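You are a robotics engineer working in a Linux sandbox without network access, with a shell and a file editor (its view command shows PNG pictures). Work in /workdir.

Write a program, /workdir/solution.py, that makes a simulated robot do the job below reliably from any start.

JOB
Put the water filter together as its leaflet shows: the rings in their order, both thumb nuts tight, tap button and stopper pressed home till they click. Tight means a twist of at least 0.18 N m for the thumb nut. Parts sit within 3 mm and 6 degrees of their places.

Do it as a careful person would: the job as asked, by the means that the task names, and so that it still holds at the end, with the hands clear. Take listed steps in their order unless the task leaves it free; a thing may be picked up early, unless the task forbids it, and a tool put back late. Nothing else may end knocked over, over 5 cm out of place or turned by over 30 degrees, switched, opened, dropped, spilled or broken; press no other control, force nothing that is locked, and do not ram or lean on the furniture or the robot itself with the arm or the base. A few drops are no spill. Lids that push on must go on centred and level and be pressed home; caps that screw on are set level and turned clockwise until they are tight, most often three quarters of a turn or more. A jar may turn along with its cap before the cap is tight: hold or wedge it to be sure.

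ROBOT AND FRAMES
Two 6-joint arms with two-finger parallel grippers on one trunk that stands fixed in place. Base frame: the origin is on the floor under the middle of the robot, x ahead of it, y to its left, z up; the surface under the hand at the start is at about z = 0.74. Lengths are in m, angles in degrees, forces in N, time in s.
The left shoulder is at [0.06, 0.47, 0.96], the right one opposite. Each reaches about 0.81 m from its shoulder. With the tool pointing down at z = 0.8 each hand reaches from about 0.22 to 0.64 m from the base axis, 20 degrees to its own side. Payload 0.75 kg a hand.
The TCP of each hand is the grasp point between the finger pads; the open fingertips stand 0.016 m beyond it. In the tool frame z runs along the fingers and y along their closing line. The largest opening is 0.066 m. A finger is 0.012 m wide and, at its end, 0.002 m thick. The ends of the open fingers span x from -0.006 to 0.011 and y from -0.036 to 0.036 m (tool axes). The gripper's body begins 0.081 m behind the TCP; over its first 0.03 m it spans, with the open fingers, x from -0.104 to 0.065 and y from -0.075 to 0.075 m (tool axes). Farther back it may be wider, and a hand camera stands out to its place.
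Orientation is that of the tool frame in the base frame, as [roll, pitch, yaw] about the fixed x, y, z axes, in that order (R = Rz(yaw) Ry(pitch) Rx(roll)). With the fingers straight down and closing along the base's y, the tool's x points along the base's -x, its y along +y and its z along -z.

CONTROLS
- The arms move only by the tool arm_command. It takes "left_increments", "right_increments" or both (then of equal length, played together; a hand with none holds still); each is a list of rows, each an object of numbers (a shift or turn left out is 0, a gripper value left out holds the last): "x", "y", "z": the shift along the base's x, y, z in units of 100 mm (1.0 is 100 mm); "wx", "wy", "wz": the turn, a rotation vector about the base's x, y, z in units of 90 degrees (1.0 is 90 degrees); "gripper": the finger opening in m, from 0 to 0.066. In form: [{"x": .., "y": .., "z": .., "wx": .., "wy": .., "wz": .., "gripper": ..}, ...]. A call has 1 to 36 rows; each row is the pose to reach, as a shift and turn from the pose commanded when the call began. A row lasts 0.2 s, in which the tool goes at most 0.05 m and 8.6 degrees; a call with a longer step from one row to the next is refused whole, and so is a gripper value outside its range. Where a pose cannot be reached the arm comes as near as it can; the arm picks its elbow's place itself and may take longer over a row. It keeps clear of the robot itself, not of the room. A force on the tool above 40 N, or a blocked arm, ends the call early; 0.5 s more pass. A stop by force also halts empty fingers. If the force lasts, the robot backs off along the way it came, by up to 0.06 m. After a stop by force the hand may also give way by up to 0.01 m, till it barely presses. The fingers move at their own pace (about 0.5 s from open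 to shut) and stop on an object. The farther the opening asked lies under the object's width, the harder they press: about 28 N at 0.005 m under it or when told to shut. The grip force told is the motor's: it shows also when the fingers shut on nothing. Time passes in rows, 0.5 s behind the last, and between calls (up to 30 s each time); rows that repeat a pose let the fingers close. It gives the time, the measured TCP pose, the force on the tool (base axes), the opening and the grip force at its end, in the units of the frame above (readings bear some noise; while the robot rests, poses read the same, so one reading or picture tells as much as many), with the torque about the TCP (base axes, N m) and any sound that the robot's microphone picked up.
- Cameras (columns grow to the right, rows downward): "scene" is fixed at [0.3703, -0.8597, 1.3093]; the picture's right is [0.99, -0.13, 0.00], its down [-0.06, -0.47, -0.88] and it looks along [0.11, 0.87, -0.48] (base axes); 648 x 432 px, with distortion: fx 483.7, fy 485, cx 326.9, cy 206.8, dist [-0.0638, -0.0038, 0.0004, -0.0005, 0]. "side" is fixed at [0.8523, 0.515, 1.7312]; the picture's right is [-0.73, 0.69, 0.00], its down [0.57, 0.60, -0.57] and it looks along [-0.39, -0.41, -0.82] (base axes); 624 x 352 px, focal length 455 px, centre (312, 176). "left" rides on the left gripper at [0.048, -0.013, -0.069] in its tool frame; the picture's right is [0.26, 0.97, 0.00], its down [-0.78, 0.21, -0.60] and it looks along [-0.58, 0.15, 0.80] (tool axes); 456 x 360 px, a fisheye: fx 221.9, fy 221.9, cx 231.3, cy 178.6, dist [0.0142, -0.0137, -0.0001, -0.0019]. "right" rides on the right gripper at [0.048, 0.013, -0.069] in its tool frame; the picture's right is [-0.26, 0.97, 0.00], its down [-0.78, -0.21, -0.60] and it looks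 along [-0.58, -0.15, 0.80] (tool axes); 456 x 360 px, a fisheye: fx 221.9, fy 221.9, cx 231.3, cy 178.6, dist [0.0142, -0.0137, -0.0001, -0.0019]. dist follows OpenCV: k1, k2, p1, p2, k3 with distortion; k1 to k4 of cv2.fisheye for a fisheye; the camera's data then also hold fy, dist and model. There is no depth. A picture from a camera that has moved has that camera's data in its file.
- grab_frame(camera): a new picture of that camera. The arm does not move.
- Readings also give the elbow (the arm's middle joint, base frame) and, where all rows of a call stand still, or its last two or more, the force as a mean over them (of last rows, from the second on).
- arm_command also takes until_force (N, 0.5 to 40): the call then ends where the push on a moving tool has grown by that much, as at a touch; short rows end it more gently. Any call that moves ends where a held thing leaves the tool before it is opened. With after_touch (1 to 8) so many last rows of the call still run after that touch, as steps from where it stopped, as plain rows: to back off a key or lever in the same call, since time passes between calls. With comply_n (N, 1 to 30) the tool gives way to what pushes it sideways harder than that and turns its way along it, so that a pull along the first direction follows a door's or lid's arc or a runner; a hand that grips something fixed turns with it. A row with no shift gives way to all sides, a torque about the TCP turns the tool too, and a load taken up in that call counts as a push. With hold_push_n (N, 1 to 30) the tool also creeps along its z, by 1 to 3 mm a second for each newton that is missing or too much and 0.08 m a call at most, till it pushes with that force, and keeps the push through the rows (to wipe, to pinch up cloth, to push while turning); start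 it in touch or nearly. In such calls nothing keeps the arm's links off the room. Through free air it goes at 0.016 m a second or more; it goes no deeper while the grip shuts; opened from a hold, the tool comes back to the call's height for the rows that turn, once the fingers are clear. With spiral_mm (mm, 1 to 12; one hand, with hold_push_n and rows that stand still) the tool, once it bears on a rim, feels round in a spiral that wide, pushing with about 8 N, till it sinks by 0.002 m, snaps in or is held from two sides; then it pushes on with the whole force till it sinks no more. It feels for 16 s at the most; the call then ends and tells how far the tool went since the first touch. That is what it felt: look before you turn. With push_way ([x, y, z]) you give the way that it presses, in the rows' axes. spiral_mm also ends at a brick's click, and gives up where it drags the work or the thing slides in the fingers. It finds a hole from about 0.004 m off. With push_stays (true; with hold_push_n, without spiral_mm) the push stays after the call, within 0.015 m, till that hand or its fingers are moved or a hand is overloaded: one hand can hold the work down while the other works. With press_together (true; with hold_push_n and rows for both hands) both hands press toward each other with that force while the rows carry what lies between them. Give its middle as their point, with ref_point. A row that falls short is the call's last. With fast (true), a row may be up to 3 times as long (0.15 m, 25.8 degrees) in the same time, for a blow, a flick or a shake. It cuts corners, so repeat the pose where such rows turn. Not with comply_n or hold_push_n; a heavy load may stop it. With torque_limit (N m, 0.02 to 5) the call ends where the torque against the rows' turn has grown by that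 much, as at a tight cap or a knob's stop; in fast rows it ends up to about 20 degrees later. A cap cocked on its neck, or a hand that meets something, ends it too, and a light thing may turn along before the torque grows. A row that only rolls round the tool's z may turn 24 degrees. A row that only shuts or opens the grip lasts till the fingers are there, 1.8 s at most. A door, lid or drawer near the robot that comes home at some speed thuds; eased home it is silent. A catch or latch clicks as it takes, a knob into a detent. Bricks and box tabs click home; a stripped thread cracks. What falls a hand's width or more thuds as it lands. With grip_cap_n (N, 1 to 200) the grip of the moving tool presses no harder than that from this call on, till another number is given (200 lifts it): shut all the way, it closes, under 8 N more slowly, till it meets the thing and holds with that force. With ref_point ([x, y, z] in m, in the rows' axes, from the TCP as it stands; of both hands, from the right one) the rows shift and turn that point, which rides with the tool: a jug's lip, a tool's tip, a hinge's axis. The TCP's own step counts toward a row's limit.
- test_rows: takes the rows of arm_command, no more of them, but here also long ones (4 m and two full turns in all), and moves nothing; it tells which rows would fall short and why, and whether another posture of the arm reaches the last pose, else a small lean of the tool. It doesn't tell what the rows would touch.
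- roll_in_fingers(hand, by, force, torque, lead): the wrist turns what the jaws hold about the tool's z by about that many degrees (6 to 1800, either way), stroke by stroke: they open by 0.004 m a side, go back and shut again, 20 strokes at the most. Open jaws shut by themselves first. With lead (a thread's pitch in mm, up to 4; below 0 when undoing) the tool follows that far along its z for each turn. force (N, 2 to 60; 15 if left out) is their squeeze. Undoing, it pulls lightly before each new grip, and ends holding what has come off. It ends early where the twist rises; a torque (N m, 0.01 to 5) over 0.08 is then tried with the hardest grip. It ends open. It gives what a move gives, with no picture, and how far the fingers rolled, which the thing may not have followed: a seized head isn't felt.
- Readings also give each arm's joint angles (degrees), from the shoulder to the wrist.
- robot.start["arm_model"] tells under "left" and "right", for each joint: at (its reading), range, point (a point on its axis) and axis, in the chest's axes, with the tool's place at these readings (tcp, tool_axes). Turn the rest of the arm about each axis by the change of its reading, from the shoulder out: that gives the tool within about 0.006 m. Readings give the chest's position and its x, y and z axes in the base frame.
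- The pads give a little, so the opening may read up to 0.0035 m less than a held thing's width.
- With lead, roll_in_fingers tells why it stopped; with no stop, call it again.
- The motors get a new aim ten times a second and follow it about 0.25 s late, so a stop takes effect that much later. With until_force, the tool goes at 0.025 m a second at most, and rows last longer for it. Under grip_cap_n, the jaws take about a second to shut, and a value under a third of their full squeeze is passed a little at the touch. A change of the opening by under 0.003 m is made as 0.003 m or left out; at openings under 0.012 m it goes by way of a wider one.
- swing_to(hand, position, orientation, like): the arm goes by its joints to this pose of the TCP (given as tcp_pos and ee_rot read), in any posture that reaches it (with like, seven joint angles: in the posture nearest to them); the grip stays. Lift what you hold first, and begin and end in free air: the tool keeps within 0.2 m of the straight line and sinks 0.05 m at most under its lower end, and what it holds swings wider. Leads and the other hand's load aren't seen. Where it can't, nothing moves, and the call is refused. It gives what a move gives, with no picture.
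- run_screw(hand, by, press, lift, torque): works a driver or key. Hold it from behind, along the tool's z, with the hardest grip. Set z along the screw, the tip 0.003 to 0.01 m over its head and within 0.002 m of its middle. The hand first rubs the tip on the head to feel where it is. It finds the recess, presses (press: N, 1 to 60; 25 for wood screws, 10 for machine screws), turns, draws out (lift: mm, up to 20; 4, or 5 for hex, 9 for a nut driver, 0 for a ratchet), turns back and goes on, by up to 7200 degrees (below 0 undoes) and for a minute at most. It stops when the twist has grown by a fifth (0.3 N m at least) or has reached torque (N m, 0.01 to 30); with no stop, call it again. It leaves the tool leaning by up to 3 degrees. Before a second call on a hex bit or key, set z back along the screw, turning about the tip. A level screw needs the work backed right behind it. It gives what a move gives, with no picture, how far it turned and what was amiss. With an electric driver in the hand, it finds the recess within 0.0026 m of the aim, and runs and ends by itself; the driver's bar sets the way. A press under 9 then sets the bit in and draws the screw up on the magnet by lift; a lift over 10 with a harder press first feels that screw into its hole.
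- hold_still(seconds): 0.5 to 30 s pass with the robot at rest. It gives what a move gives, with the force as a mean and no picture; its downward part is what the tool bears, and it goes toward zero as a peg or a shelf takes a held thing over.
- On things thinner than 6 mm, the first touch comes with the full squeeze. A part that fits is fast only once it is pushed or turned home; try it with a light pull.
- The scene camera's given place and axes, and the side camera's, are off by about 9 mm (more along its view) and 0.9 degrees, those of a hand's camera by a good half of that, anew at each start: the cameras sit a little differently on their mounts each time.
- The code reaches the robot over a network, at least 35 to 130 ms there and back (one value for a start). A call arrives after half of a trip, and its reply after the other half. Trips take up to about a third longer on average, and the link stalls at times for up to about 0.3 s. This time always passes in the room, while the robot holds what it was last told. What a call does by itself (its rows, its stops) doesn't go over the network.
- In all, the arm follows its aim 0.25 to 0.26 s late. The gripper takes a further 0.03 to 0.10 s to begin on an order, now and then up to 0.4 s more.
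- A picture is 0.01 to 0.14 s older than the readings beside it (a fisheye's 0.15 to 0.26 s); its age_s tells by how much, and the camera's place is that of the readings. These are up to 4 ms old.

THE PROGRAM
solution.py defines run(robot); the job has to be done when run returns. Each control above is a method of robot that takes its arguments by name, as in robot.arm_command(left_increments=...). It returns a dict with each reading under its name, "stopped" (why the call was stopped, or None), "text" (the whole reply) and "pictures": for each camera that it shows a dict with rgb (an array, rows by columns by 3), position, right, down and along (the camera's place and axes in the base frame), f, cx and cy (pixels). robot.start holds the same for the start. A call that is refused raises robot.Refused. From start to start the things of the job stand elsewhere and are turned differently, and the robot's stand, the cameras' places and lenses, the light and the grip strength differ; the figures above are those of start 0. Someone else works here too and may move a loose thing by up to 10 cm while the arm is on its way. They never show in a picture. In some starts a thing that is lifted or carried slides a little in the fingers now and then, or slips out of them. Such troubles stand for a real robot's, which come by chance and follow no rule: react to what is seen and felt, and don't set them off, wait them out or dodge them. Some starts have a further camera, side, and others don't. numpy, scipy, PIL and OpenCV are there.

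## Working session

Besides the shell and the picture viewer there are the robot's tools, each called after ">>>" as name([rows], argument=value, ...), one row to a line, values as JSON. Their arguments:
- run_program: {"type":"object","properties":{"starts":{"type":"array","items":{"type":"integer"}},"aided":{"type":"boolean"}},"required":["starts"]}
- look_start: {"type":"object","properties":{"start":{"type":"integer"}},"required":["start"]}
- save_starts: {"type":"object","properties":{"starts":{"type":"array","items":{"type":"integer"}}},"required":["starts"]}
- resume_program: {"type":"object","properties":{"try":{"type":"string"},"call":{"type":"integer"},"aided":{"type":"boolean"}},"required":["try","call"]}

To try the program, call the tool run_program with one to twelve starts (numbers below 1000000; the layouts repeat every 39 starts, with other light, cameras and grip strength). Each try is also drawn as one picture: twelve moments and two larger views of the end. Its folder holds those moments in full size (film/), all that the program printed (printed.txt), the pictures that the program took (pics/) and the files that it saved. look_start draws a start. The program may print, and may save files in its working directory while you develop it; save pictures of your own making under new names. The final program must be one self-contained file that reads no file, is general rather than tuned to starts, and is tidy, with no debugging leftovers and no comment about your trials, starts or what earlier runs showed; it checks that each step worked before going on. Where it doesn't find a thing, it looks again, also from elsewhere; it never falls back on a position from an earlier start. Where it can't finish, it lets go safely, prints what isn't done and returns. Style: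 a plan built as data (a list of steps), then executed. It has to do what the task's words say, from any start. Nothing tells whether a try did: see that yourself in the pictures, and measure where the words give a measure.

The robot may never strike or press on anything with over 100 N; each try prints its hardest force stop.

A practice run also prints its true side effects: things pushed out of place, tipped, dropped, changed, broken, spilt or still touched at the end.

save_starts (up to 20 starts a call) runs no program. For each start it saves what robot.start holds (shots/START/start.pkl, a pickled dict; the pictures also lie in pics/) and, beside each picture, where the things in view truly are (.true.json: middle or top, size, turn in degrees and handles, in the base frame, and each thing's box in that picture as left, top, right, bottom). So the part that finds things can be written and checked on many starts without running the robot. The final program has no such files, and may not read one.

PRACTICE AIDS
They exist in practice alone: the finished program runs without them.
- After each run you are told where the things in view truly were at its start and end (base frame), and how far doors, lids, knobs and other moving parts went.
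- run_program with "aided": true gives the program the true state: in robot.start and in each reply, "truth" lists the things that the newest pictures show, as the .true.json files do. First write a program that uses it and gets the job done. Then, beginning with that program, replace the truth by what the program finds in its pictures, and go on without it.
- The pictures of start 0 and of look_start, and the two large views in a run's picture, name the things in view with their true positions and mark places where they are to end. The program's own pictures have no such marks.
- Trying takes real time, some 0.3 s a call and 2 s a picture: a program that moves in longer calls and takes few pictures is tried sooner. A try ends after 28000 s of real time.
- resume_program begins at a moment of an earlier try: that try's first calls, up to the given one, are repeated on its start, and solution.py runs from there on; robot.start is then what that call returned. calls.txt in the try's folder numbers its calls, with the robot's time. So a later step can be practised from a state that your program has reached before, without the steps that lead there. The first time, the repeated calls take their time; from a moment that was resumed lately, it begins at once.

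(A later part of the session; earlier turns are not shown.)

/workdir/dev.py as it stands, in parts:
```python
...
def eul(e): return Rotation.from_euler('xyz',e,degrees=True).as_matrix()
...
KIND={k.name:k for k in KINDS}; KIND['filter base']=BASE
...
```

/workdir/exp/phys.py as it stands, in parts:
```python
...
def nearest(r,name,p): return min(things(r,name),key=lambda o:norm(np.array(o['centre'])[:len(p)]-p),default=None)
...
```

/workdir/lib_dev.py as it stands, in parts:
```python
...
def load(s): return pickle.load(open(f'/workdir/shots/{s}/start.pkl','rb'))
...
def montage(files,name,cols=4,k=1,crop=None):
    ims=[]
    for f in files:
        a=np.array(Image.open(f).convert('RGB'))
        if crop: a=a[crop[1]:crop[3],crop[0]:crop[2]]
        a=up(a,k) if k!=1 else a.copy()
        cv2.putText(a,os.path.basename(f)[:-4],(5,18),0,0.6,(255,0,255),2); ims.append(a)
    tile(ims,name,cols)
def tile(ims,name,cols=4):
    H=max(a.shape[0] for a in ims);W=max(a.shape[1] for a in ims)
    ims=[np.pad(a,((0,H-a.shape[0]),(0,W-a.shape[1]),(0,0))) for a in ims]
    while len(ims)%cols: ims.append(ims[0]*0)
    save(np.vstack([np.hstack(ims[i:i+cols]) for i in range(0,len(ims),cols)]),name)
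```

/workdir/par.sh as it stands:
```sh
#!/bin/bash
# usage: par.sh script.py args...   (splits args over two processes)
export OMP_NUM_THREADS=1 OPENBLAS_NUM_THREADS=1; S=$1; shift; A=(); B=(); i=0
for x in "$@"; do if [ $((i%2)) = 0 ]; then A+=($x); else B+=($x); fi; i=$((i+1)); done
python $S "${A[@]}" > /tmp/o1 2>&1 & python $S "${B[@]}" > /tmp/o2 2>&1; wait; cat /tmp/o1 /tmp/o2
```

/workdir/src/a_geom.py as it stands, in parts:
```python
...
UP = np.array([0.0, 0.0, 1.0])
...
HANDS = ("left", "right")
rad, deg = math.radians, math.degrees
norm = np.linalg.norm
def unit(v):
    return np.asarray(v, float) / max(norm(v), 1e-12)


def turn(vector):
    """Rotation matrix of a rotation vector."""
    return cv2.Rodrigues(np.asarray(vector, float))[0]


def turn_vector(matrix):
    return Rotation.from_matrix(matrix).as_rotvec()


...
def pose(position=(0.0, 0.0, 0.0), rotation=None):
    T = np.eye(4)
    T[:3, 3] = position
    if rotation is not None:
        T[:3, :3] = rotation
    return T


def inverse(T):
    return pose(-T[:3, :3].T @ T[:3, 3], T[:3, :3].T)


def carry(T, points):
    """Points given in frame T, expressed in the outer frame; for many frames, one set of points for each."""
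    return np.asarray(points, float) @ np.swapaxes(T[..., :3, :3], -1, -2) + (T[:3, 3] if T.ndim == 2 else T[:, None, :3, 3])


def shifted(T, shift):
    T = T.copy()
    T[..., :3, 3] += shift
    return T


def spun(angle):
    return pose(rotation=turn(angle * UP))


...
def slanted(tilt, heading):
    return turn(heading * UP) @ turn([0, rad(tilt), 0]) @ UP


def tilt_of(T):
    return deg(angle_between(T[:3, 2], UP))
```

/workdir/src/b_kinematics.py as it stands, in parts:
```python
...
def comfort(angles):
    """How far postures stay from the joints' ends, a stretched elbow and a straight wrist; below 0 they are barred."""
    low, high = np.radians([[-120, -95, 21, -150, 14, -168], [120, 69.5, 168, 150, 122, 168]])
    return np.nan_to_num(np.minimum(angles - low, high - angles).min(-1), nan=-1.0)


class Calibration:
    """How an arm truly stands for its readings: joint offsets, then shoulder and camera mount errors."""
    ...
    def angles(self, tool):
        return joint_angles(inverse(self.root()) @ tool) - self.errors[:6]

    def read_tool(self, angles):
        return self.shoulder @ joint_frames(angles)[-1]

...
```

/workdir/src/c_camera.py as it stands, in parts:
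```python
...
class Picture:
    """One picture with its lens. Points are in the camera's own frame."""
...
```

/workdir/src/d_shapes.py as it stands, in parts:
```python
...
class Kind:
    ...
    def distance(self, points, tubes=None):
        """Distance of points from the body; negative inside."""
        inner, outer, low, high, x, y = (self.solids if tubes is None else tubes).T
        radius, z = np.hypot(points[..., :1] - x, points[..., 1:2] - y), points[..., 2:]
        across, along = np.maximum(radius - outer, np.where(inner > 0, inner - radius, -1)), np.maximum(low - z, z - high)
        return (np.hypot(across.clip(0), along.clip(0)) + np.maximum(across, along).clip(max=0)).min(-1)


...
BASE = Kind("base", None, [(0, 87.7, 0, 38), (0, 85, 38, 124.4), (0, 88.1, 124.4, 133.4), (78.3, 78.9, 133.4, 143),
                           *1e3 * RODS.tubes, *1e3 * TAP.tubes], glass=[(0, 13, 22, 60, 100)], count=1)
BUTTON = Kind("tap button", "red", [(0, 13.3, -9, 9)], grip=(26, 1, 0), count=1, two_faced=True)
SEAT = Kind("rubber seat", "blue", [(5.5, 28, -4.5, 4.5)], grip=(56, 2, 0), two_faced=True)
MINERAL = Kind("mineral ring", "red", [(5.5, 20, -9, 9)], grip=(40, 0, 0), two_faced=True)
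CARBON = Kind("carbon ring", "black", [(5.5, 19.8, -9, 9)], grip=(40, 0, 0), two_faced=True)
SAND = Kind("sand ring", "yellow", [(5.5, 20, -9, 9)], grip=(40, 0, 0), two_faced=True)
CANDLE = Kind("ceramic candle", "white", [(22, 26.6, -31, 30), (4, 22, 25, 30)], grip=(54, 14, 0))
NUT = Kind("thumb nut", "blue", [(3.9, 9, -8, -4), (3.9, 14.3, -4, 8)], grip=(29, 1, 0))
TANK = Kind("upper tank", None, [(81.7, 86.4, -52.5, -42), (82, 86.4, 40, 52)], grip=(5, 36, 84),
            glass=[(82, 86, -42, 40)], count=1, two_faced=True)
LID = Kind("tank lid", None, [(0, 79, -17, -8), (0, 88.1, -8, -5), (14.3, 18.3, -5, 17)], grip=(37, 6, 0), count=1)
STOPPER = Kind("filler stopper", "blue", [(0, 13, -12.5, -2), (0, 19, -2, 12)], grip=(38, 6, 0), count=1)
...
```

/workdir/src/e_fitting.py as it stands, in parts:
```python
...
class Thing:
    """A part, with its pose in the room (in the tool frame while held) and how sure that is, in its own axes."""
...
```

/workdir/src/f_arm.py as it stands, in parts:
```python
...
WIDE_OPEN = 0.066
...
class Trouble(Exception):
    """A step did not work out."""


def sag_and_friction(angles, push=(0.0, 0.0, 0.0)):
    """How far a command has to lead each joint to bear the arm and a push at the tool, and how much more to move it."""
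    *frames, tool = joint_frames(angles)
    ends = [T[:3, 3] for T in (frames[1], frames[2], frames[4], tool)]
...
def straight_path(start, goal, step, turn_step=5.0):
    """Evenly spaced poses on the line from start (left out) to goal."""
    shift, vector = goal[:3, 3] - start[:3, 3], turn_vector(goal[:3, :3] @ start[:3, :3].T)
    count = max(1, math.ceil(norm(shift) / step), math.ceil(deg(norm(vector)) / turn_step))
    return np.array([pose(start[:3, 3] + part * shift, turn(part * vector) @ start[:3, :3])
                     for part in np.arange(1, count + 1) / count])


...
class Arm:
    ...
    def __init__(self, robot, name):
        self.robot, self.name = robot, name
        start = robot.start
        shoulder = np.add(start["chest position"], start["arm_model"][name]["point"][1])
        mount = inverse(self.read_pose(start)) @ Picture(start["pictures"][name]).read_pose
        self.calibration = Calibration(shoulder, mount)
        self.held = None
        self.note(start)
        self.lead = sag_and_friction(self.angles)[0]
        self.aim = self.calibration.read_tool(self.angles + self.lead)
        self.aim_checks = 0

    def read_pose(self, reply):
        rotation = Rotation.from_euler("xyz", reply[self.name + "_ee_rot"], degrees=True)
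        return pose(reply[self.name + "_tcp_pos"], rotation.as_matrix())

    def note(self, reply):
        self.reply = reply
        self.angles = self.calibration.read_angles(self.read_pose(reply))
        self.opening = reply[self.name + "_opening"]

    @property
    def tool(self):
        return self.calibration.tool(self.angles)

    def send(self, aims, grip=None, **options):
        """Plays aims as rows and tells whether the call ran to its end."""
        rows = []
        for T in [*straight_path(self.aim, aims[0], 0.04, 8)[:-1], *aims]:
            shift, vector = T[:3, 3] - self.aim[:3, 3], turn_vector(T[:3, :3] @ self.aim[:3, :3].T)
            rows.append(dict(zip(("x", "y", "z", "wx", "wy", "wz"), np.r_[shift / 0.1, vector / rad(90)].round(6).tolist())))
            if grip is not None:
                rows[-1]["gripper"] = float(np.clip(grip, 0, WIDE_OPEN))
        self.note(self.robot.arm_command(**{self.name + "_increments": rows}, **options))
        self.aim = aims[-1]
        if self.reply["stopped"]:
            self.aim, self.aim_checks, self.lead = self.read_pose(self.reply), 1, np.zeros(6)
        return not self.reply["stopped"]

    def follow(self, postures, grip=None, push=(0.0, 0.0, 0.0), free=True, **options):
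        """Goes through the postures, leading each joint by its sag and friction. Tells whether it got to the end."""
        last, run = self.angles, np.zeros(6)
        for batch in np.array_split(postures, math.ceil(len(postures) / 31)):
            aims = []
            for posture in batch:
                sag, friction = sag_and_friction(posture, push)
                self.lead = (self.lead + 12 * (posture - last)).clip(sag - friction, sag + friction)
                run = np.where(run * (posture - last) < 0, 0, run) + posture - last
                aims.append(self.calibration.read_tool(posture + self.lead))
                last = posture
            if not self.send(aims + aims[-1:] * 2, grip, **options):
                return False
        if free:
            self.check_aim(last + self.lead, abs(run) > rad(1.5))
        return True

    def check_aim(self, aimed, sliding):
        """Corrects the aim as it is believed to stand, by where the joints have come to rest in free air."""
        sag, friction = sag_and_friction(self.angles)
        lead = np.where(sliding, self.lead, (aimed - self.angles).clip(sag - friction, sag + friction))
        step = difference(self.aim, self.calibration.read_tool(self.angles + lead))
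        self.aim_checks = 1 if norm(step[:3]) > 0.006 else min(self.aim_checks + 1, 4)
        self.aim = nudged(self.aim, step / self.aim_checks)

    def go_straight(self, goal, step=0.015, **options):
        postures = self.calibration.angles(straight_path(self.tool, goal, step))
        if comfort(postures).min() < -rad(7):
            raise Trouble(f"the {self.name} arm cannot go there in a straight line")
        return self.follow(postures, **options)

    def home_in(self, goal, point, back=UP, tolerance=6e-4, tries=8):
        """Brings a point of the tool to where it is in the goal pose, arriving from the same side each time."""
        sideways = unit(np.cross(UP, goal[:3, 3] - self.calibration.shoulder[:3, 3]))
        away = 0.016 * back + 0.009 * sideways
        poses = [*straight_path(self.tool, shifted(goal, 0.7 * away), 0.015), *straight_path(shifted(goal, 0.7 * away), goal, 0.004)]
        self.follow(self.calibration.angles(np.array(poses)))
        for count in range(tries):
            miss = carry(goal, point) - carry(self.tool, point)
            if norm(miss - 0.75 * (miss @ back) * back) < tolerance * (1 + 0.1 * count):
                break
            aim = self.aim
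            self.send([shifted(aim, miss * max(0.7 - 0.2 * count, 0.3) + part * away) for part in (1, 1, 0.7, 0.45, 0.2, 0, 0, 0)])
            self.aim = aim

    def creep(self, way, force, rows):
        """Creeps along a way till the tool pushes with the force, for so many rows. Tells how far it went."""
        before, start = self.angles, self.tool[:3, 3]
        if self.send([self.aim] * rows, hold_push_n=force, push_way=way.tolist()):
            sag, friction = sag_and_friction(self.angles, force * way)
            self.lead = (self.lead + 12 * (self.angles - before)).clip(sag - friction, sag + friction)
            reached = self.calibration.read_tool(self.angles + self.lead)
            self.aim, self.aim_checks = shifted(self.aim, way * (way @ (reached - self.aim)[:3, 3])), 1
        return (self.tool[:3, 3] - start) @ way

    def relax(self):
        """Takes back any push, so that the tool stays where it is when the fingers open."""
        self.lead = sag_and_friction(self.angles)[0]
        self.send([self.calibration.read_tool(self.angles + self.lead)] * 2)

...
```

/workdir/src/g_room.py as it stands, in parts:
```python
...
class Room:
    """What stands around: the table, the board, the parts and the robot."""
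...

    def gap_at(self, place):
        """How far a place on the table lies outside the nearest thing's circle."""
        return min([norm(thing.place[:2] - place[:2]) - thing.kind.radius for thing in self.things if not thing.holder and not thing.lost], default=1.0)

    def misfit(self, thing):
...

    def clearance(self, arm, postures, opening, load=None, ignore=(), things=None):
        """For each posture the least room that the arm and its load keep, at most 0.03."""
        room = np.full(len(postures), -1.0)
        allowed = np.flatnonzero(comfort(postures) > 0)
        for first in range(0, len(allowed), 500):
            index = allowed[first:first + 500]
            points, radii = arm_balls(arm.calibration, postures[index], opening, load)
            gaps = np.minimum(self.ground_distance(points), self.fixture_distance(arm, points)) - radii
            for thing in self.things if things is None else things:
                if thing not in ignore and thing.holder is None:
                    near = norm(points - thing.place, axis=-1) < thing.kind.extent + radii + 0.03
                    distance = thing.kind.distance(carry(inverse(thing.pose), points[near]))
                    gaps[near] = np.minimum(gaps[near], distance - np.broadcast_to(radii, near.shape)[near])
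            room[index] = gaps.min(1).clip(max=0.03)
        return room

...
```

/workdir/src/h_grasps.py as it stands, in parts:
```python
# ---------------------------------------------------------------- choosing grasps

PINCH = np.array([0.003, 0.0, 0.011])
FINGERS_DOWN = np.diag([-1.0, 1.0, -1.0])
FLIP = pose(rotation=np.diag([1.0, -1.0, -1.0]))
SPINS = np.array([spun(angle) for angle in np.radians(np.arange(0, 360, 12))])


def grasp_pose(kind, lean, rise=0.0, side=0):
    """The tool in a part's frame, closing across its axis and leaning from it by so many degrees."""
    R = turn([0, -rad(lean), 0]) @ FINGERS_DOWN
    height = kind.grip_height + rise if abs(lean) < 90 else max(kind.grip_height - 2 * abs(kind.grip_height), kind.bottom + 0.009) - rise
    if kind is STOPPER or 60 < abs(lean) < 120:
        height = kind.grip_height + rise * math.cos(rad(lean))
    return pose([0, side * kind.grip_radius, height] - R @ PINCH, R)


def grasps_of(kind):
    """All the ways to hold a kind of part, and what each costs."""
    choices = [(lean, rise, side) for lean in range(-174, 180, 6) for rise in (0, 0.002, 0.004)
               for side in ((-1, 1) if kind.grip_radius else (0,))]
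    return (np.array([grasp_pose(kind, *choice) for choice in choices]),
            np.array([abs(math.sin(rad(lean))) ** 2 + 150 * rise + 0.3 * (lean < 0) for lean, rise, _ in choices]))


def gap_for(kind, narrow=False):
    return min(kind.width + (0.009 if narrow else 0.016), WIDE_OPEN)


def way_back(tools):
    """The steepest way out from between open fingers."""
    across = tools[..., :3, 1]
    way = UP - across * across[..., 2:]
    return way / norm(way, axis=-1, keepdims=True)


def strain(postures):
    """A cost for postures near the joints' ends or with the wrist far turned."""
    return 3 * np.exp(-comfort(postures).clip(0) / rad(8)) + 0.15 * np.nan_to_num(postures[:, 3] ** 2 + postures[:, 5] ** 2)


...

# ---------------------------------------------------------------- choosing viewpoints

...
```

```bash
cd /workdir; cat runs/033_start13/out.txt; cat /tmp/t6.out; python - <<'E'
from lib_dev import *
print(sorted(os.listdir('runs/033_start13/pics'))[:20])
montage(sorted(glob.glob('runs/033_start13/pics/*scene*.png'))[1:],'m',2,2,(130,80,480,330))
E
```

```text
right 0.6 [[-0.98  0.05  0.21]
 [ 0.05  1.   -0.01]
 [-0.21 -0.   -0.98]] [ 0.33 -0.01  0.8 ]
21.5
[-14.78  -5.82   1.67] [9.7, 8.0, -5.3] [([0.41, -0.019, 0.861], -92.0, 0)]
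[-40.53  -5.93   1.54] [11.6, 10.5, -3.6] [([0.385, -0.019, 0.861], -92.0, 0)]
[-82.35  -1.35   1.44] [9.5, 7.9, -4.4] [([0.343, -0.013, 0.861], -90.0, 0)]
22 [ 0.61 -0.02] butt l48(13) r24 | sear FAIL[ 0.41 -0.41] | rinm r60(8) | rins l66(10) | canc r-66(12) | tanu l6(11) r48(8) 38s
7 [0.59 0.01] canc l-36(10) r48 19s
['000_left.json', '000_left.png', '000_right.json', '000_right.png', '000_scene.json', '000_scene.png', '000_side.json', '000_side.png', '006_right.json', '006_right.png', '009_scene.json', '009_scene.png', '011_scene.json', '011_scene.png', '013_scene.json', '013_scene.png', '015_scene.json', '015_scene.png', '019_right.json', '019_right.png']
```

View /workdir/v/m.png

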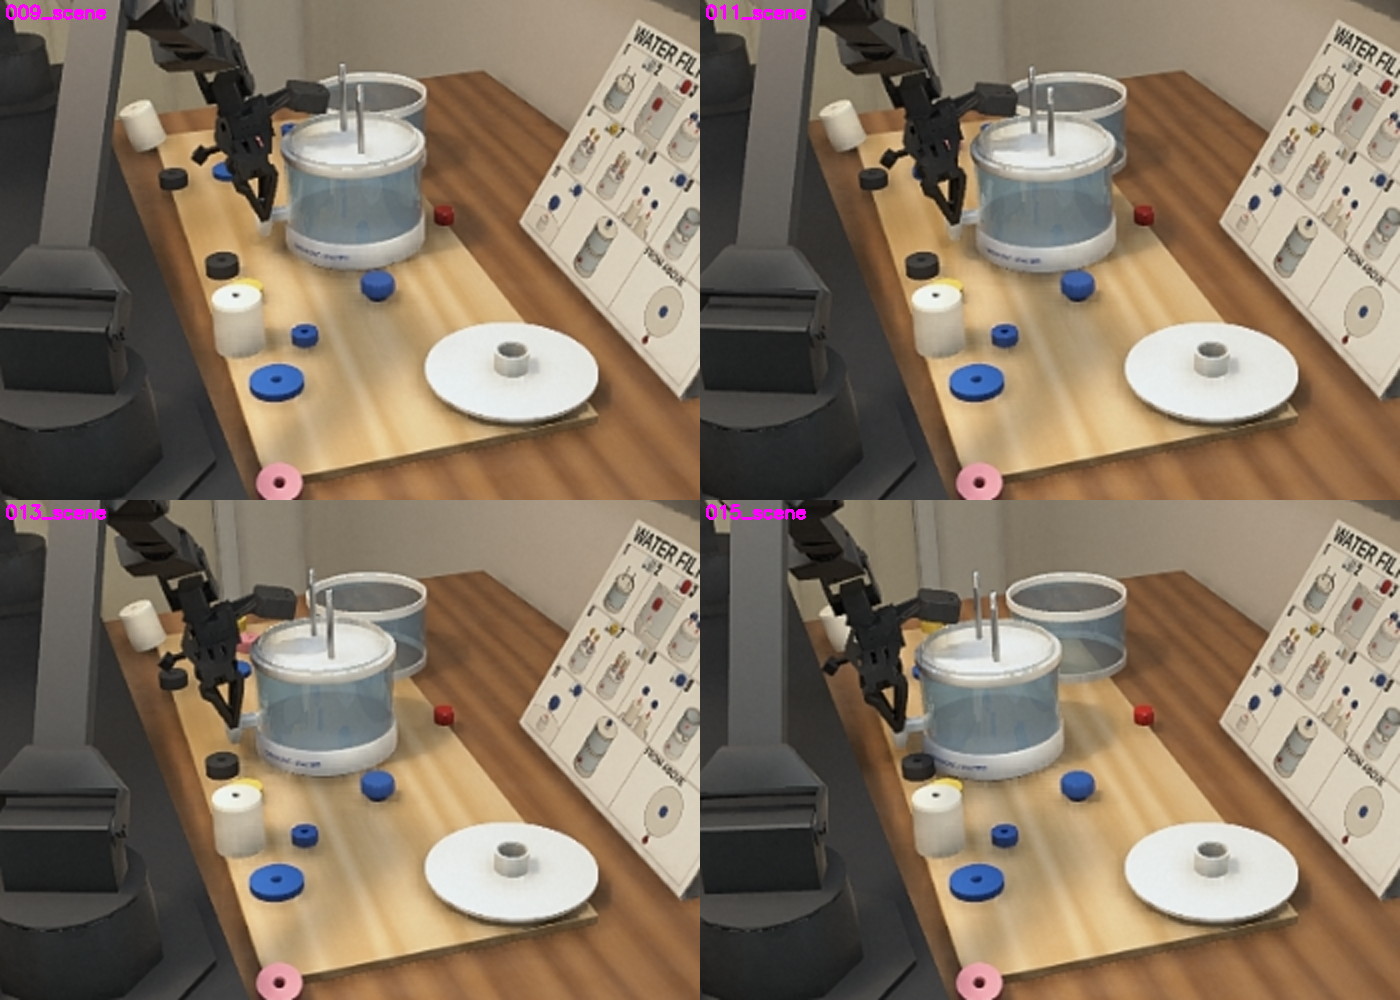

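```bash
cd /workdir
python - <<'E'
p='src/h_grasps.py'; s=open(p).read()
a=s.index("# ---------------------------------------------------------------- choosing viewpoints")
head='''# ---------------------------------------------------------------- choosing grasps

PINCH = np.array([0.003, 0.0, 0.011])
FINGERS_DOWN = np.diag([-1.0, 1.0, -1.0])
SPINS = np.array([spun(angle) for angle in np.radians(np.arange(0, 360, 12))])
HEADINGS = np.radians(np.arange(0, 360, 45))
SQUARE, ASKEW = (0,), tuple(range(-84, 90, 12))
HEADROOM = 0.045


def grasp_pose(kind, lean, rise=0.0, side=0, askew=0):
    """The tool in a part's frame, leaning from its axis by so many degrees and closing across it, squarely or askew."""
    R = turn([rad(askew), 0, 0]) @ turn([0, -rad(lean), 0]) @ FINGERS_DOWN
    height = kind.grip_height + rise if abs(lean) < 90 else max(kind.grip_height - 2 * abs(kind.grip_height), kind.bottom + 0.009) - rise
    if kind is STOPPER or 60 < abs(lean) < 120:
        height = kind.grip_height + rise * math.cos(rad(lean))
    return pose([0, side * kind.grip_radius, height] - R @ PINCH, R)


def grasps_of(kind, skews=SQUARE):
    """All the ways to hold a kind of part, and what each costs."""
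    choices = [(lean, rise, side, askew) for lean in range(-174, 180, 6) for rise in (0, 0.002, 0.004)
               for side in ((-1, 1) if kind.grip_radius else (0,)) for askew in skews]
    lean, rise, _, askew = np.array(choices).T
    return (np.array([grasp_pose(kind, *choice) for choice in choices]),
            np.sin(np.radians(lean)) ** 2 + 150 * rise + 0.3 * (lean < 0) + 3 * np.sin(np.radians(2 * askew)) ** 2)


def gap_for(kind, narrow=False):
    return min(kind.width + (0.009 if narrow else 0.016), WIDE_OPEN)


def way_back(tools):
    """The steepest way out from between open fingers."""
    across = tools[..., :3, 1]
    way = UP - across * across[..., 2:]
    return way / norm(way, axis=-1, keepdims=True)


def strain(postures):
    """A cost for postures near the joints' ends or with the wrist far turned."""
    return 3 * np.exp(-comfort(postures).clip(0) / rad(8)) + 0.15 * np.nan_to_num(postures[:, 3] ** 2 + postures[:, 5] ** 2)


@dataclass
class Stop:
    """A pose where a part lies or is to go, what stands around, and how far above it the way has to be clear."""
    pose: np.ndarray
    things: list
    headroom: float = HEADROOM
    final: bool = False


@dataclass
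class Move:
    """Which arm picks a part up, with which pose of the tool, and where it takes it."""
    arm: Arm
    tool: np.ndarray
    stop: Stop


def rate_tools(room, arm, tools, kind, stop, spare=0.0005):
    """A cost for each pose of the tool at a stop, infinite if it or the way up from it is out of reach or blocked."""
    cost = np.where(tools[:, 2, 2] < -0.3, 0.0, np.inf)
    least = np.full(len(tools), 0.01)
    things = [*stop.things, Thing(kind, stop.pose)]
    ways = np.tile(UP, (len(tools), 1)) if stop.final else way_back(tools)
    for height in (0, stop.headroom, 0.4 * stop.headroom):
        index = np.flatnonzero(np.isfinite(cost))
        postures = arm.calibration.angles(shifted(tools[index], height * ways[index]))
        least[index] = np.minimum(least[index], room.clearance(arm, postures, gap_for(kind, stop.final), things=things))
        cost[index] = np.where(least[index] > spare, np.maximum(cost[index], strain(postures)), np.inf)
    return cost + 3 * np.exp(-least.clip(spare) / 0.002)


def rate_grasps(room, grasps, kind, stop):
    """For each arm and grasp, the best pose of the tool round the part's axis at a stop, and its cost."""
    tools = (stop.pose @ SPINS)[None] @ grasps[:, None]
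    costs = np.array([rate_tools(room, arm, tools.reshape(-1, 4, 4), kind, stop).reshape(tools.shape[:2]) for arm in room.arms])
    return tools[np.arange(len(grasps)), costs.argmin(2)], costs.min(2)


def within_reach(room, kind, stop, skews=SQUARE):
    return rate_grasps(room, grasps_of(kind, skews)[0], kind, stop)[1].min() < 5.5


def free_places(room, kind, things, count=5):
    """Places on the board, far apart, with room for a part and for the fingers round it."""
    places = carry(room.board, [[x, y, 0] for x in np.linspace(-0.125, 0.125, 11) for y in np.linspace(-0.4, 0.4, 33)])
    gaps = np.min([norm(other.place[:2] - places[:, :2], axis=1) - other.kind.radius - 0.04 * (other.kind is BASE)
                   for other in things], axis=0) - kind.radius
    merit = np.where(gaps > 0.008, gaps.clip(max=0.045) - 0.1 * abs(places[:, 0] - 0.39) - 0.04 * abs(abs(places[:, 1]) - 0.18), -1)
    chosen = []
    while len(chosen) < count and merit.max() > -1:
        chosen.append(places[merit.argmax()])
        merit[norm(places - chosen[-1], axis=1) < 0.11] = -1
    return chosen


def plan_move(room, thing, goal):
    """The first move that takes a part towards its goal: right there, or to a place to regrasp it. None if there is none."""
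    kind, others = thing.kind, room.around(thing)
    grasps, grasp_costs = grasps_of(kind)
    stops = [Stop(thing.pose, others), goal]
    tools, costs = zip(*(rate_grasps(room, grasps, kind, stop) for stop in stops))
    sideways = [slanted(90, heading) for heading in HEADINGS if kind.radius < 0.03]
    for axes, enough in (([], 10), ([UP], 19), (sideways, np.inf)) if np.isfinite(costs[0]).any() else ():
        stops += [Stop(lying(kind, place, axis, BOARD), others) for axis in axes for place in free_places(room, kind, others)]
        costs = [*costs, *(rate_grasps(room, grasps, kind, stop)[1] for stop in stops[len(costs):])]
        moves = np.array(costs)[:, None] + np.array(costs) + grasp_costs
        to_go, towards = dijkstra(np.nan_to_num(moves.min((2, 3)) + 3, posinf=0), indices=1, return_predecessors=True)
        if to_go[0] < enough:
            arm, grasp = divmod(moves[0, towards[0]].argmin(), len(grasps))
            return Move(room.arms[arm], tools[0][arm, grasp], stops[towards[0]])
    return None


def plan_fetch(room, thing, places, others):
    """A move that takes a part to one of the places, gripped askew if need be. None if there is none."""
    kind, tilt = thing.kind, tilt_of(thing.pose)
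    axes = [UP] if tilt < 60 else [-UP] if tilt > 150 else [slanted(90, heading) for heading in HEADINGS]
    best, least = None, np.inf
    for skews in (SQUARE, ASKEW)[:1 + (kind.radius < 0.03)]:
        grasps, grasp_costs = grasps_of(kind, skews)
        tools, costs = rate_grasps(room, grasps, kind, Stop(thing.pose, room.around(thing)))
        few = np.argsort(costs.min(0) + grasp_costs)[:20]
        for rank, place in enumerate(places if np.isfinite(costs).any() else ()):
            for stop in (Stop(lying(kind, place, axis, BOARD), others) for axis in axes):
                totals = costs[:, few] + grasp_costs[few] + rate_grasps(room, grasps[few], kind, stop)[1] + 0.5 * rank
                if totals.min() < least:
                    arm, grasp = divmod(totals.argmin(), len(few))
                    best, least = Move(room.arms[arm], tools[arm, few[grasp]], stop), totals.min()
        if least < 7:
            break
    return best


def find_blocker(room, thing):
    """The thing that keeps the hand from a part: the lightest one whose going would free it, else the nearest."""
    others = sorted(room.around(thing), key=lambda other: other.kind.distance(carry(inverse(other.pose), thing.place)))[:4]
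    for skews in (SQUARE, ASKEW):
        for blocker in sorted(others, key=lambda other: other.kind.extent):
            if within_reach(room, thing.kind, Stop(thing.pose, [other for other in room.around(thing) if other is not blocker]), skews):
                return blocker
    return others[0]


def plan_stroke(room, nut):
    """The arm and the tool's poses for the longest clockwise turn that can be given to a nut, leaning little if it can be."""
    best, most = None, 0.0
    upright = nut.pose @ np.array([spun(-angle) for angle in np.radians(np.arange(0, 720, 4))])
    for arm in room.arms:
        for lean in range(-60, 66, 6):
            tools = upright @ grasp_pose(NUT, lean, 0.001)
            postures = arm.calibration.angles(tools)
            clear = (room.clearance(arm, postures[:90], gap_for(NUT, True), things=room.around(nut)) > 0.002)
            fine = np.tile(clear, 2) & (comfort(postures) > rad(3))
            fine[1:] &= np.nan_to_num(abs(np.diff(postures, axis=0)).max(1), nan=9) < rad(12)
            first, end = max(np.flatnonzero(np.diff(np.r_[0, fine, 0])).reshape(-1, 2), key=np.ptp, default=(0, 0))
            merit = min(end - first, 60) / (1 + abs(lean) / 60 + 0.1 * (lean < 0))
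            if merit > most:
                middle = (first + end) // 2
                best, most = (arm, tools[max(first, middle - 30):min(end, middle + 30)]), merit
    if best is None or len(best[1]) < 10:
        raise Trouble("there is no room to turn the thumb nut")
    return best


'''
open(p,'w').write(head+s[a:])
p='src/g_room.py'; s=open(p).read()
s=s.replace('''    def gap_at(self, place):
        """How far a place on the table lies outside the nearest thing's circle."""
        return min([norm(thing.place[:2] - place[:2]) - thing.kind.radius for thing in self.things if not thing.holder and not thing.lost], default=1.0)
''','''    def around(self, thing=None):
        """The other things that are known to stand in the room."""
        return [other for other in self.things if other is not thing and not other.holder and not other.lost]

    def gap_at(self, place):
        """How far a place on the table lies outside the nearest thing's circle."""
        return min([norm(thing.place[:2] - place[:2]) - thing.kind.radius for thing in self.around()], default=1.0)
''')
s=s.replace("def clearance(self, arm, postures, opening, load=None, ignore=(), things=None):","def clearance(self, arm, postures, opening, load=None, things=None):")
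s=s.replace("if thing not in ignore and thing.holder is None:","if thing.holder is None:")
open(p,'w').write(s)
E
cat > t6.py <<'E'
from dev import *
import types
st=load(0)
def make(s):
    th,board,bd,errs=pickle.load(open(f'rooms/{s}.pkl','rb')); arms=[]
    for h,e in zip(HANDS,errs):
        c=Calibration([0.06,0.47 if h=='left' else -0.47,0.96],inverse(pose(st[h+'_tcp_pos'],eul(st[h+'_ee_rot'])))@Picture(st['pictures'][h]).read_pose); c.errors=e
        arms.append(types.SimpleNamespace(calibration=c,name=h,angles=np.radians([5,-28,112,0,95,5])))
    room=Room(arms); room.things=[Thing(KIND[n],T) for n,T in th]; room.board=board; room.backdrop=cKDTree(bd); return room
E
cat > t8.py <<'E'
from t6 import *
C={'5':'tap button','29':'filler stopper','12':'tap button','1':'tap button','24':'tap button','24b':'carbon ring','17':'ceramic candle','26':'filler stopper','37':'tap button','6':'filler stopper','13':'tap button','11':'tap button'}
for s in sys.argv[1:]:
    room=make(s.rstrip('b')); k=KIND[C[s]]; t=max([x for x in room.things if x.kind is k],key=lambda x:x.place[0]); base=room.things[0]; out=[]; t0=time.time()
    b=find_blocker(room,t); out.append(b.kind.name)
    for d in (0,0.05,0.1):
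        for sk in (SQUARE,ASKEW):
            G,gc=grasps_of(k,sk); T,c=rate_grasps(room,G,k,Stop(t.pose,room.around(t))); i=np.unravel_index((c+gc).argmin(),c.shape)
            out.append(f'{d} {np.isfinite(c).sum()} c{c.min():.1f}'+(f' skew{deg(math.asin(T[i][:3,1]@t.axis)):.0f} roll{deg(math.asin(T[i][2,1])):.0f} t{180-tilt_of(T[i]):.0f}' if np.isfinite(c[i]) and sk is ASKEW else ''))
        base.pose=base.pose@pose([0.05,0,0])
    print(s,' | '.join(out),f'{time.time()-t0:.0f}s',flush=True)
E
time ./par.sh t8.py 5 29 12 1 24 24b 17 26 37 6 13 11
```

```text
5 upper tank | 0 0 cinf | 0 2 c4.5 skew-12 roll-12 t22 | 0.05 0 cinf | 0.05 2 c4.5 skew-12 roll-12 t22 | 0.1 0 cinf | 0.1 2 c4.5 skew-12 roll-12 t22 4s
12 base | 0 0 cinf | 0 0 cinf | 0.05 0 cinf | 0.05 15 c2.8 skew12 roll11 t38 | 0.1 0 cinf | 0.1 36 c2.8 skew12 roll11 t50 6s
24 base | 0 0 cinf | 0 0 cinf | 0.05 0 cinf | 0.05 0 cinf | 0.1 0 cinf | 0.1 1 c2.8 skew12 roll12 t43 2s
17 base | 0 0 cinf | 0 0 cinf | 0.05 24 c1.9 | 0.05 108 c1.9 skew-0 roll9 t46 | 0.1 39 c1.9 | 0.1 191 c1.9 skew-0 roll9 t46 3s
37 base | 0 0 cinf | 0 0 cinf | 0.05 0 cinf | 0.05 0 cinf | 0.1 0 cinf | 0.1 6 c4.3 skew-24 roll9 t40 3s
13 base | 0 0 cinf | 0 0 cinf | 0.05 26 c1.7 | 0.05 95 c1.5 skew12 roll18 t31 | 0.1 46 c0.8 | 0.1 172 c0.8 skew0 roll6 t38 7s
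29 tap button | 0 2 c3.5 | 0 2 c3.5 skew0 roll0 t48 | 0.05 5 c3.3 | 0.05 5 c3.3 skew0 roll0 t48 | 0.1 5 c3.3 | 0.1 5 c3.3 skew0 roll0 t48 2s
1 filler stopper | 0 3 c4.1 | 0 9 c1.8 skew12 roll12 t32 | 0.05 32 c1.0 | 0.05 54 c1.0 skew0 roll0 t36 | 0.1 32 c1.0 | 0.1 64 c1.0 skew0 roll0 t36 3s
24b upper tank | 0 0 cinf | 0 0 cinf | 0.05 0 cinf | 0.05 0 cinf | 0.1 0 cinf | 0.1 0 cinf 3s
26 thumb nut | 0 4 c3.1 | 0 4 c3.1 skew-0 roll0 t42 | 0.05 6 c2.3 | 0.05 6 c2.3 skew-0 roll0 t42 | 0.1 7 c2.3 | 0.1 7 c2.3 skew-0 roll0 t42 3s
6 base | 0 0 cinf | 0 0 cinf | 0.05 1 c4.0 | 0.05 1 c4.0 skew0 roll-0 t48 | 0.1 1 c4.0 | 0.1 1 c4.0 skew0 roll-0 t48 1s
11 sand ring | 0 4 c2.5 | 0 36 c1.9 skew12 roll1 t33 | 0.05 4 c2.5 | 0.05 36 c1.9 skew12 roll1 t33 | 0.1 4 c2.5 | 0.1 36 c1.9 skew12 roll1 t33 3s
real	0m25.087s
user	0m37.940s
sys	0m2.386s
```

```bash
cd /workdir; python - <<'E'
p='src/h_grasps.py'; s=open(p).read()
a=s.index("SQUARE, ASKEW"); b=s.index("def gap_for")
s=s[:a]+'''HEADROOM = 0.045


def grasp_pose(kind, lean, rise=0.0, side=0, askew=0.0, spin=0.0):
    """The tool in a part's frame, leaning from its axis by so many degrees and closing across it, squarely or askew."""
    R = turn(rad(spin) * UP) @ turn([rad(askew), 0, 0]) @ turn([0, -rad(lean), 0]) @ FINGERS_DOWN
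    height = kind.grip_height + rise * min(max(2 * math.cos(rad(lean)), -1), 1)
    return pose([0, side * kind.grip_radius, height] - R @ PINCH, R)


def square_grasps(kind):
    """The proper ways to hold a kind of part, and what each costs."""
    choices = [(lean, rise, side) for lean in range(-174, 180, 6) for rise in (0, 0.002, 0.004)
               for side in ((-1, 1) if kind.grip_radius else (0,))]
    lean, rise, _ = np.array(choices).T
    return np.array([grasp_pose(kind, *choice) for choice in choices]), np.sin(np.radians(lean)) ** 2 + 150 * rise + 0.3 * (lean < 0)


'''+s[b:]
a=s.index("def within_reach"); b=s.index("def free_places")
s=s[:a]+'''def awkward_grasps(room, kind, stop):
    """Grasps for a part in a tight spot, found by trying many and varying the best, and what each costs."""
    dice = np.random.default_rng(0)
    low, high = np.array([[-200, 0, 0, -90, -20], [200, 0.007, 0, 90, 380]])
    choices = dice.uniform(low, high, (12000, 5))
    for scatter in ([6, 0.002, 0, 10, 10], [3, 0.001, 0, 5, 5], [2, 0.0005, 0, 3, 3], [0] * 5):
        grasps = np.array([grasp_pose(kind, *choice) for choice in choices])
        costs = 1 + 200 * choices[:, 1] + 3 * np.sin(np.radians(2 * choices[:, 3])) ** 2
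        best = np.argsort(costs + np.min([rate_tools(room, arm, stop.pose @ grasps, kind, stop, -0.05) for arm in room.arms], axis=0))[:20]
        choices = np.vstack([choices[best], dice.normal(np.repeat(choices[best], 40, axis=0), scatter).clip(low, high)])
    return grasps[best], costs[best]


def ways_to_grip(room, kind, stop):
    """The grasps that take a part at a stop, square ones if there are good ones, with the tool's poses and the costs."""
    grasps, grasp_costs = square_grasps(kind)
    tools, costs = rate_grasps(room, grasps, kind, stop)
    if costs.min() > 3 and kind.radius < 0.03:
        grasps, grasp_costs = map(np.concatenate, zip((grasps, grasp_costs), awkward_grasps(room, kind, stop)))
        tools, costs = rate_grasps(room, grasps, kind, stop)
    return grasps, tools, costs + grasp_costs


def within_reach(room, kind, stop):
    return np.isfinite(rate_grasps(room, square_grasps(kind)[0], kind, stop)[1]).sum() > 3


'''+s[b:]
s=s.replace("grasps, grasp_costs = grasps_of(kind)\n    stops","grasps, grasp_costs = square_grasps(kind)\n    stops")
a=s.index("    best, least = None, np.inf\n    for skews"); b=s.index("def plan_stroke")
s=s[:a]+'''    grasps, tools, costs = ways_to_grip(room, kind, Stop(thing.pose, room.around(thing)))
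    few = np.argsort(costs.min(0))[:20]
    best, least = None, np.inf
    for rank, place in enumerate(places):
        for stop in (Stop(lying(kind, place, axis, BOARD), others) for axis in axes):
            totals = costs[:, few] + rate_grasps(room, grasps[few], kind, stop)[1] + 0.5 * rank
            if totals.min() < least:
                arm, grasp = divmod(totals.argmin(), len(few))
                best, least = Move(room.arms[arm], tools[arm, few[grasp]], stop), totals.min()
    return best


def find_blocker(room, thing):
    """The thing that keeps the hand from a part most; of equal ones the smallest."""
    others = room.around(thing)
    near = sorted(others, key=lambda other: other.kind.distance(carry(inverse(other.pose), thing.place)))[:3]
    costs = [ways_to_grip(room, thing.kind, Stop(thing.pose, [other for other in others if other is not blocker]))[2].min()
             + 5 * blocker.kind.extent for blocker in near]
    return near[np.argmin(costs)]


'''+s[b:]
open(p,'w').write(s)
E
cat > t8.py <<'E'
from t6 import *
C={'5':'tap button','29':'filler stopper','12':'tap button','1':'tap button','24':'tap button','24b':'carbon ring','17':'ceramic candle','26':'filler stopper','37':'tap button','6':'filler stopper','13':'tap button','11':'tap button'}
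for s in sys.argv[1:]:
    room=make(s.rstrip('b')); k=KIND[C[s]]; t=max([x for x in room.things if x.kind is k],key=lambda x:x.place[0]); base=room.things[0]; out=[]; t0=time.time()
    b=find_blocker(room,t); out.append(b.kind.name)
    for d in (0,0.05,0.1):
        G,T,c=ways_to_grip(room,k,Stop(t.pose,room.around(t))); i=np.unravel_index(c.argmin(),c.shape); a=room.arms[i[0]]; q=a.calibration.angles(T[i])
        out.append(f'{d} {np.isfinite(c).sum()} c{c.min():.1f}'+(f' skew{deg(math.asin(T[i][:3,1]@t.axis)):.0f} roll{deg(math.asin(T[i][2,1])):.0f} t{180-tilt_of(T[i]):.0f} h{carry(G[i[1]],PINCH)[2]*1e3:.1f} cl{room.clearance(a,q[None],gap_for(k))[0]*1e3:.1f} cf{deg(comfort(q)):.1f}' if np.isfinite(c[i]) else ''))
        base.pose=base.pose@pose([0.05,0,0])
    print(s,' | '.join(out),f'{time.time()-t0:.0f}s',flush=True)
E
time ./par.sh t8.py 5 29 12 1 24 24b 17 26 37 6 13 11
```

```text
5 upper tank | 0 20 c5.9 skew-16 roll-16 t24 h6.6 cl3.2 cf4.9 | 0.05 20 c5.9 skew-18 roll-18 t25 h8.0 cl4.1 cf5.8 | 0.1 20 c5.9 skew-16 roll-16 t24 h6.7 cl3.3 cf4.8 11s
12 base | 0 0 cinf | 0.05 20 c4.9 skew20 roll9 t43 h1.0 cl3.1 cf3.7 | 0.1 20 c4.4 skew14 roll6 t47 h1.0 cl4.1 cf3.2 13s
24 base | 0 0 cinf | 0.05 20 c5.3 skew11 roll11 t40 h6.1 cl3.4 cf2.1 | 0.1 20 c4.6 skew10 roll10 t45 h6.9 cl4.4 cf4.6 11s
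17 base | 0 0 cinf | 0.05 24 c2.7 skew-0 roll9 t46 h14.0 cl6.3 cf4.0 | 0.1 39 c2.7 skew-0 roll9 t46 h14.0 cl6.5 cf4.0 4s
37 base | 0 0 cinf | 0.05 0 cinf | 0.1 20 c6.8 skew-34 roll8 t43 h1.0 cl2.3 cf2.1 8s
13 base | 0 0 cinf | 0.05 26 c2.6 skew0 roll6 t26 h1.0 cl4.7 cf2.7 | 0.1 46 c1.5 skew0 roll6 t38 h1.0 cl4.4 cf11.0 8s
29 tap button | 0 3 c4.4 skew0 roll0 t48 h2.0 cl3.1 cf2.9 | 0.05 6 c4.1 skew0 roll0 t48 h2.0 cl3.1 cf3.4 | 0.1 6 c4.1 skew0 roll0 t48 h2.0 cl3.1 cf3.4 0s
1 upper tank | 0 23 c3.5 skew-4 roll-4 t36 h1.0 cl1.4 cf10.7 | 0.05 32 c1.9 skew0 roll0 t36 h1.0 cl3.1 cf10.5 | 0.1 32 c1.9 skew0 roll0 t36 h1.0 cl3.1 cf10.5 5s
24b upper tank | 0 20 c6.2 skew-12 roll-12 t24 h6.5 cl3.0 cf3.3 | 0.05 20 c6.2 skew-12 roll-12 t24 h6.5 cl3.0 cf3.3 | 0.1 20 c6.3 skew-13 roll-13 t25 h7.0 cl3.1 cf3.7 9s
26 base | 0 24 c4.1 skew-0 roll0 t42 h4.0 cl1.1 cf6.8 | 0.05 6 c3.2 skew-0 roll0 t42 h2.0 cl3.1 cf7.2 | 0.1 8 c3.2 skew-0 roll0 t42 h2.0 cl3.1 cf7.2 8s
6 base | 0 0 cinf | 0.05 22 c4.8 skew0 roll-0 t48 h2.0 cl3.1 cf0.8 | 0.1 22 c4.8 skew0 roll-0 t48 h2.0 cl3.1 cf0.8 8s
11 upper tank | 0 4 c3.3 skew0 roll-0 t33 h1.0 cl5.6 cf2.7 | 0.05 4 c3.3 skew0 roll-0 t33 h1.0 cl5.6 cf2.7 | 0.1 4 c3.3 skew0 roll-0 t33 h1.0 cl5.6 cf2.7 0s
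real	0m56.551s
user	1m24.224s
sys	0m3.374s
```

```bash
cd /workdir; python - <<'E'
import re
def sub(p,a,b,n=1):
    s=open(p).read(); assert s.count(a)>=1,(p,a); open(p,'w').write(s.replace(a,b))
# arm
p='src/f_arm.py'
sub(p,'''    """A step did not work out."""
''','''    """A step did not work out."""


class Stopped(Trouble):
    """A move ended early."""
''')
s=open(p).read(); a=s.index("    def send(self"); b=s.index("    def check_aim")
s=s[:a]+'''    def send(self, aims, grip=None, **options):
        """Plays aims as rows."""
        rows = []
        for T in np.vstack([straight_path(start, end, 0.045, 8.5) for start, end in zip([self.aim, *aims], aims)]):
            shift, vector = T[:3, 3] - self.aim[:3, 3], turn_vector(T[:3, :3] @ self.aim[:3, :3].T)
            rows.append(dict(zip(("x", "y", "z", "wx", "wy", "wz"), np.r_[shift / 0.1, vector / rad(90)].round(6).tolist())))
            if grip is not None:
                rows[-1]["gripper"] = float(np.clip(grip, 0, WIDE_OPEN))
        self.note(self.robot.arm_command(**{self.name + "_increments": rows}, **options))
        self.aim = aims[-1]
        if self.reply["stopped"]:
            self.aim, self.aim_checks, self.lead = self.read_pose(self.reply), 1, np.zeros(6)
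            raise Stopped(f"the {self.name} arm was stopped: {self.reply['stopped']}")

    def follow(self, postures, grip=None, push=(0.0, 0.0, 0.0), free=True, **options):
        """Goes through the postures, leading each joint by its sag and friction."""
        if comfort(postures).min() < -rad(7):
            raise Trouble(f"the {self.name} arm cannot go that way")
        last, run = self.angles, np.zeros(6)
        for batch in np.array_split(postures, math.ceil(len(postures) / 28)):
            aims = []
            for posture in batch:
                sag, friction = sag_and_friction(posture, push)
                self.lead = (self.lead + 12 * (posture - last)).clip(sag - friction, sag + friction)
                run = np.where(run * (posture - last) < 0, 0, run) + posture - last
                aims.append(self.calibration.read_tool(posture + self.lead))
                last = posture
            self.send(aims + aims[-1:] * 2, grip, **options)
        if free:
            self.check_aim(last + self.lead, abs(run) > rad(1.5))

'''+s[b:]
a=s.index("    def go_straight"); b=s.index("    def relax")
s=s[:a]+'''    def go_straight(self, goal, step=0.015, **options):
        self.follow(self.calibration.angles(straight_path(self.tool, goal, step)), **options)

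    def home_in(self, goal, point, back=UP, aside=0.009, tolerance=6e-4, tries=8):
        """Brings a point of the tool to where it is in the goal pose, arriving from the same side each time."""
        away = 0.016 * back + aside * unit(np.cross(UP, goal[:3, 3] - self.calibration.shoulder[:3, 3]))
        poses = [*straight_path(self.tool, shifted(goal, 0.7 * away), 0.01), *straight_path(shifted(goal, 0.7 * away), goal, 0.004)]
        self.follow(self.calibration.angles(np.array(poses)))
        for count in range(tries):
            miss = carry(goal, point) - carry(self.tool, point)
            if norm(miss - 0.75 * (miss @ back) * back) < tolerance * (1 + 0.1 * count):
                break
            aim = self.aim
            self.send([shifted(aim, miss * max(0.7 - 0.2 * count, 0.3) + part * away) for part in (1, 1, 0.7, 0.45, 0.2, 0, 0, 0)])
            self.aim = aim

    def creep(self, force=3.0, rows=8):
        """Creeps down till the tool pushes with the force, for so many rows. Tells how far it went."""
        before, start = self.angles, self.tool[2, 3]
        self.send([self.aim] * rows, hold_push_n=force, push_way=[0, 0, -1])
        sag, friction = sag_and_friction(self.angles, -force * UP)
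        self.lead = (self.lead + 12 * (self.angles - before)).clip(sag - friction, sag + friction)
        self.aim, self.aim_checks = shifted(self.aim, UP * (self.calibration.read_tool(self.angles + self.lead) - self.aim)[2, 3]), 1
        return start - self.tool[2, 3]

    def lower(self, height):
        """Creeps down till the tool is at a height or comes to rest on something. Tells how far above that height it is."""
        for _ in range(8):
            if self.creep() < 0.004 or self.tool[2, 3] < height + 0.001:
                break
        return self.tool[2, 3] - height

'''+s[b:]
s=s.replace('''        self.opening = reply[self.name + "_opening"]
''','''        self.opening = reply[self.name + "_opening"]
        self.snaps += "snap" in str(reply.get("heard"))
''').replace("        self.held = None\n","        self.held, self.snaps = None, 0\n")
open(p,'w').write(s)
sub('src/h_grasps.py','''    """Which arm picks a part up, with which pose of the tool, and where it takes it."""
    arm: Arm
    tool: np.ndarray
    stop: Stop
''','''    """Which arm picks a part up, with which pose of the tool, how awkward that is, and where it takes the part."""
    arm: Arm
    tool: np.ndarray
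    cost: float
    stop: Stop
''')
sub('src/h_grasps.py',"tools[0][arm, grasp], stops[towards[0]])","tools[0][arm, grasp], costs[0][arm, grasp], stops[towards[0]])")
sub('src/h_grasps.py',"tools[arm, few[grasp]], stop), totals.min()","tools[arm, few[grasp]], costs[arm, few[grasp]], stop), totals.min()")
E
cat > src/j_plan.py <<'E'
# ---------------------------------------------------------------- the plan


@dataclass(frozen=True)
class Step:
    """What to do with a part, where its middle then lies on its support, and how far it slides to get there (mm)."""
    action: str
    kind: Kind
    place: tuple
    entry: float = 0.0
    support: Kind = BASE

    def __str__(self):
        return f"{self.action} a {self.kind.name}" if self.kind.count > 1 else f"{self.action} the {self.kind.name}"


def on_both_rods(action, kind, height, entry=0.0):
    return [Step(action, kind, (0, y, height), entry) for y in (39, -39)]


PLAN = [
    Step("fit", BUTTON, (116.1, 0, 71.5), 12.5),
    Step("press", BUTTON, (116.1, 0, 70)),
    *on_both_rods("fit", SEAT, 137.4, 86),
    *on_both_rods("fit", MINERAL, 151, 77),
    *on_both_rods("fit", CARBON, 169, 59),
    *on_both_rods("fit", SAND, 187, 41),
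    *on_both_rods("fit", CANDLE, 173, 77),
    *on_both_rods("fit", NUT, 219, 8),
    *on_both_rods("tighten", NUT, 212),
    Step("fit", TANK, (0, 0, 185.4), 87),
    Step("fit", LID, (0, 0, 61.6), 9, TANK),
    Step("fit", STOPPER, (0, 0, 21), 10, LID),
    Step("press", STOPPER, (0, 0, 19), 0, LID),
]


E
grep -n "heard" -r runs/02*/out.txt | head -5; df -h /workdir | tail -1; du -sh runs
```

```text
runs/021_start0/out.txt:4:   TXT heard: snap
runs/021_start0/out.txt:6:['chest axes', 'chest position', 'heard', 'pictures', 'stopped', 'text', 'time', 'truth'] 26.4
runs/029_start0/out.txt:22:   TXT heard: snap
/dev/vda        252G  2.9G   79G   4% /
1.2G	runs
```

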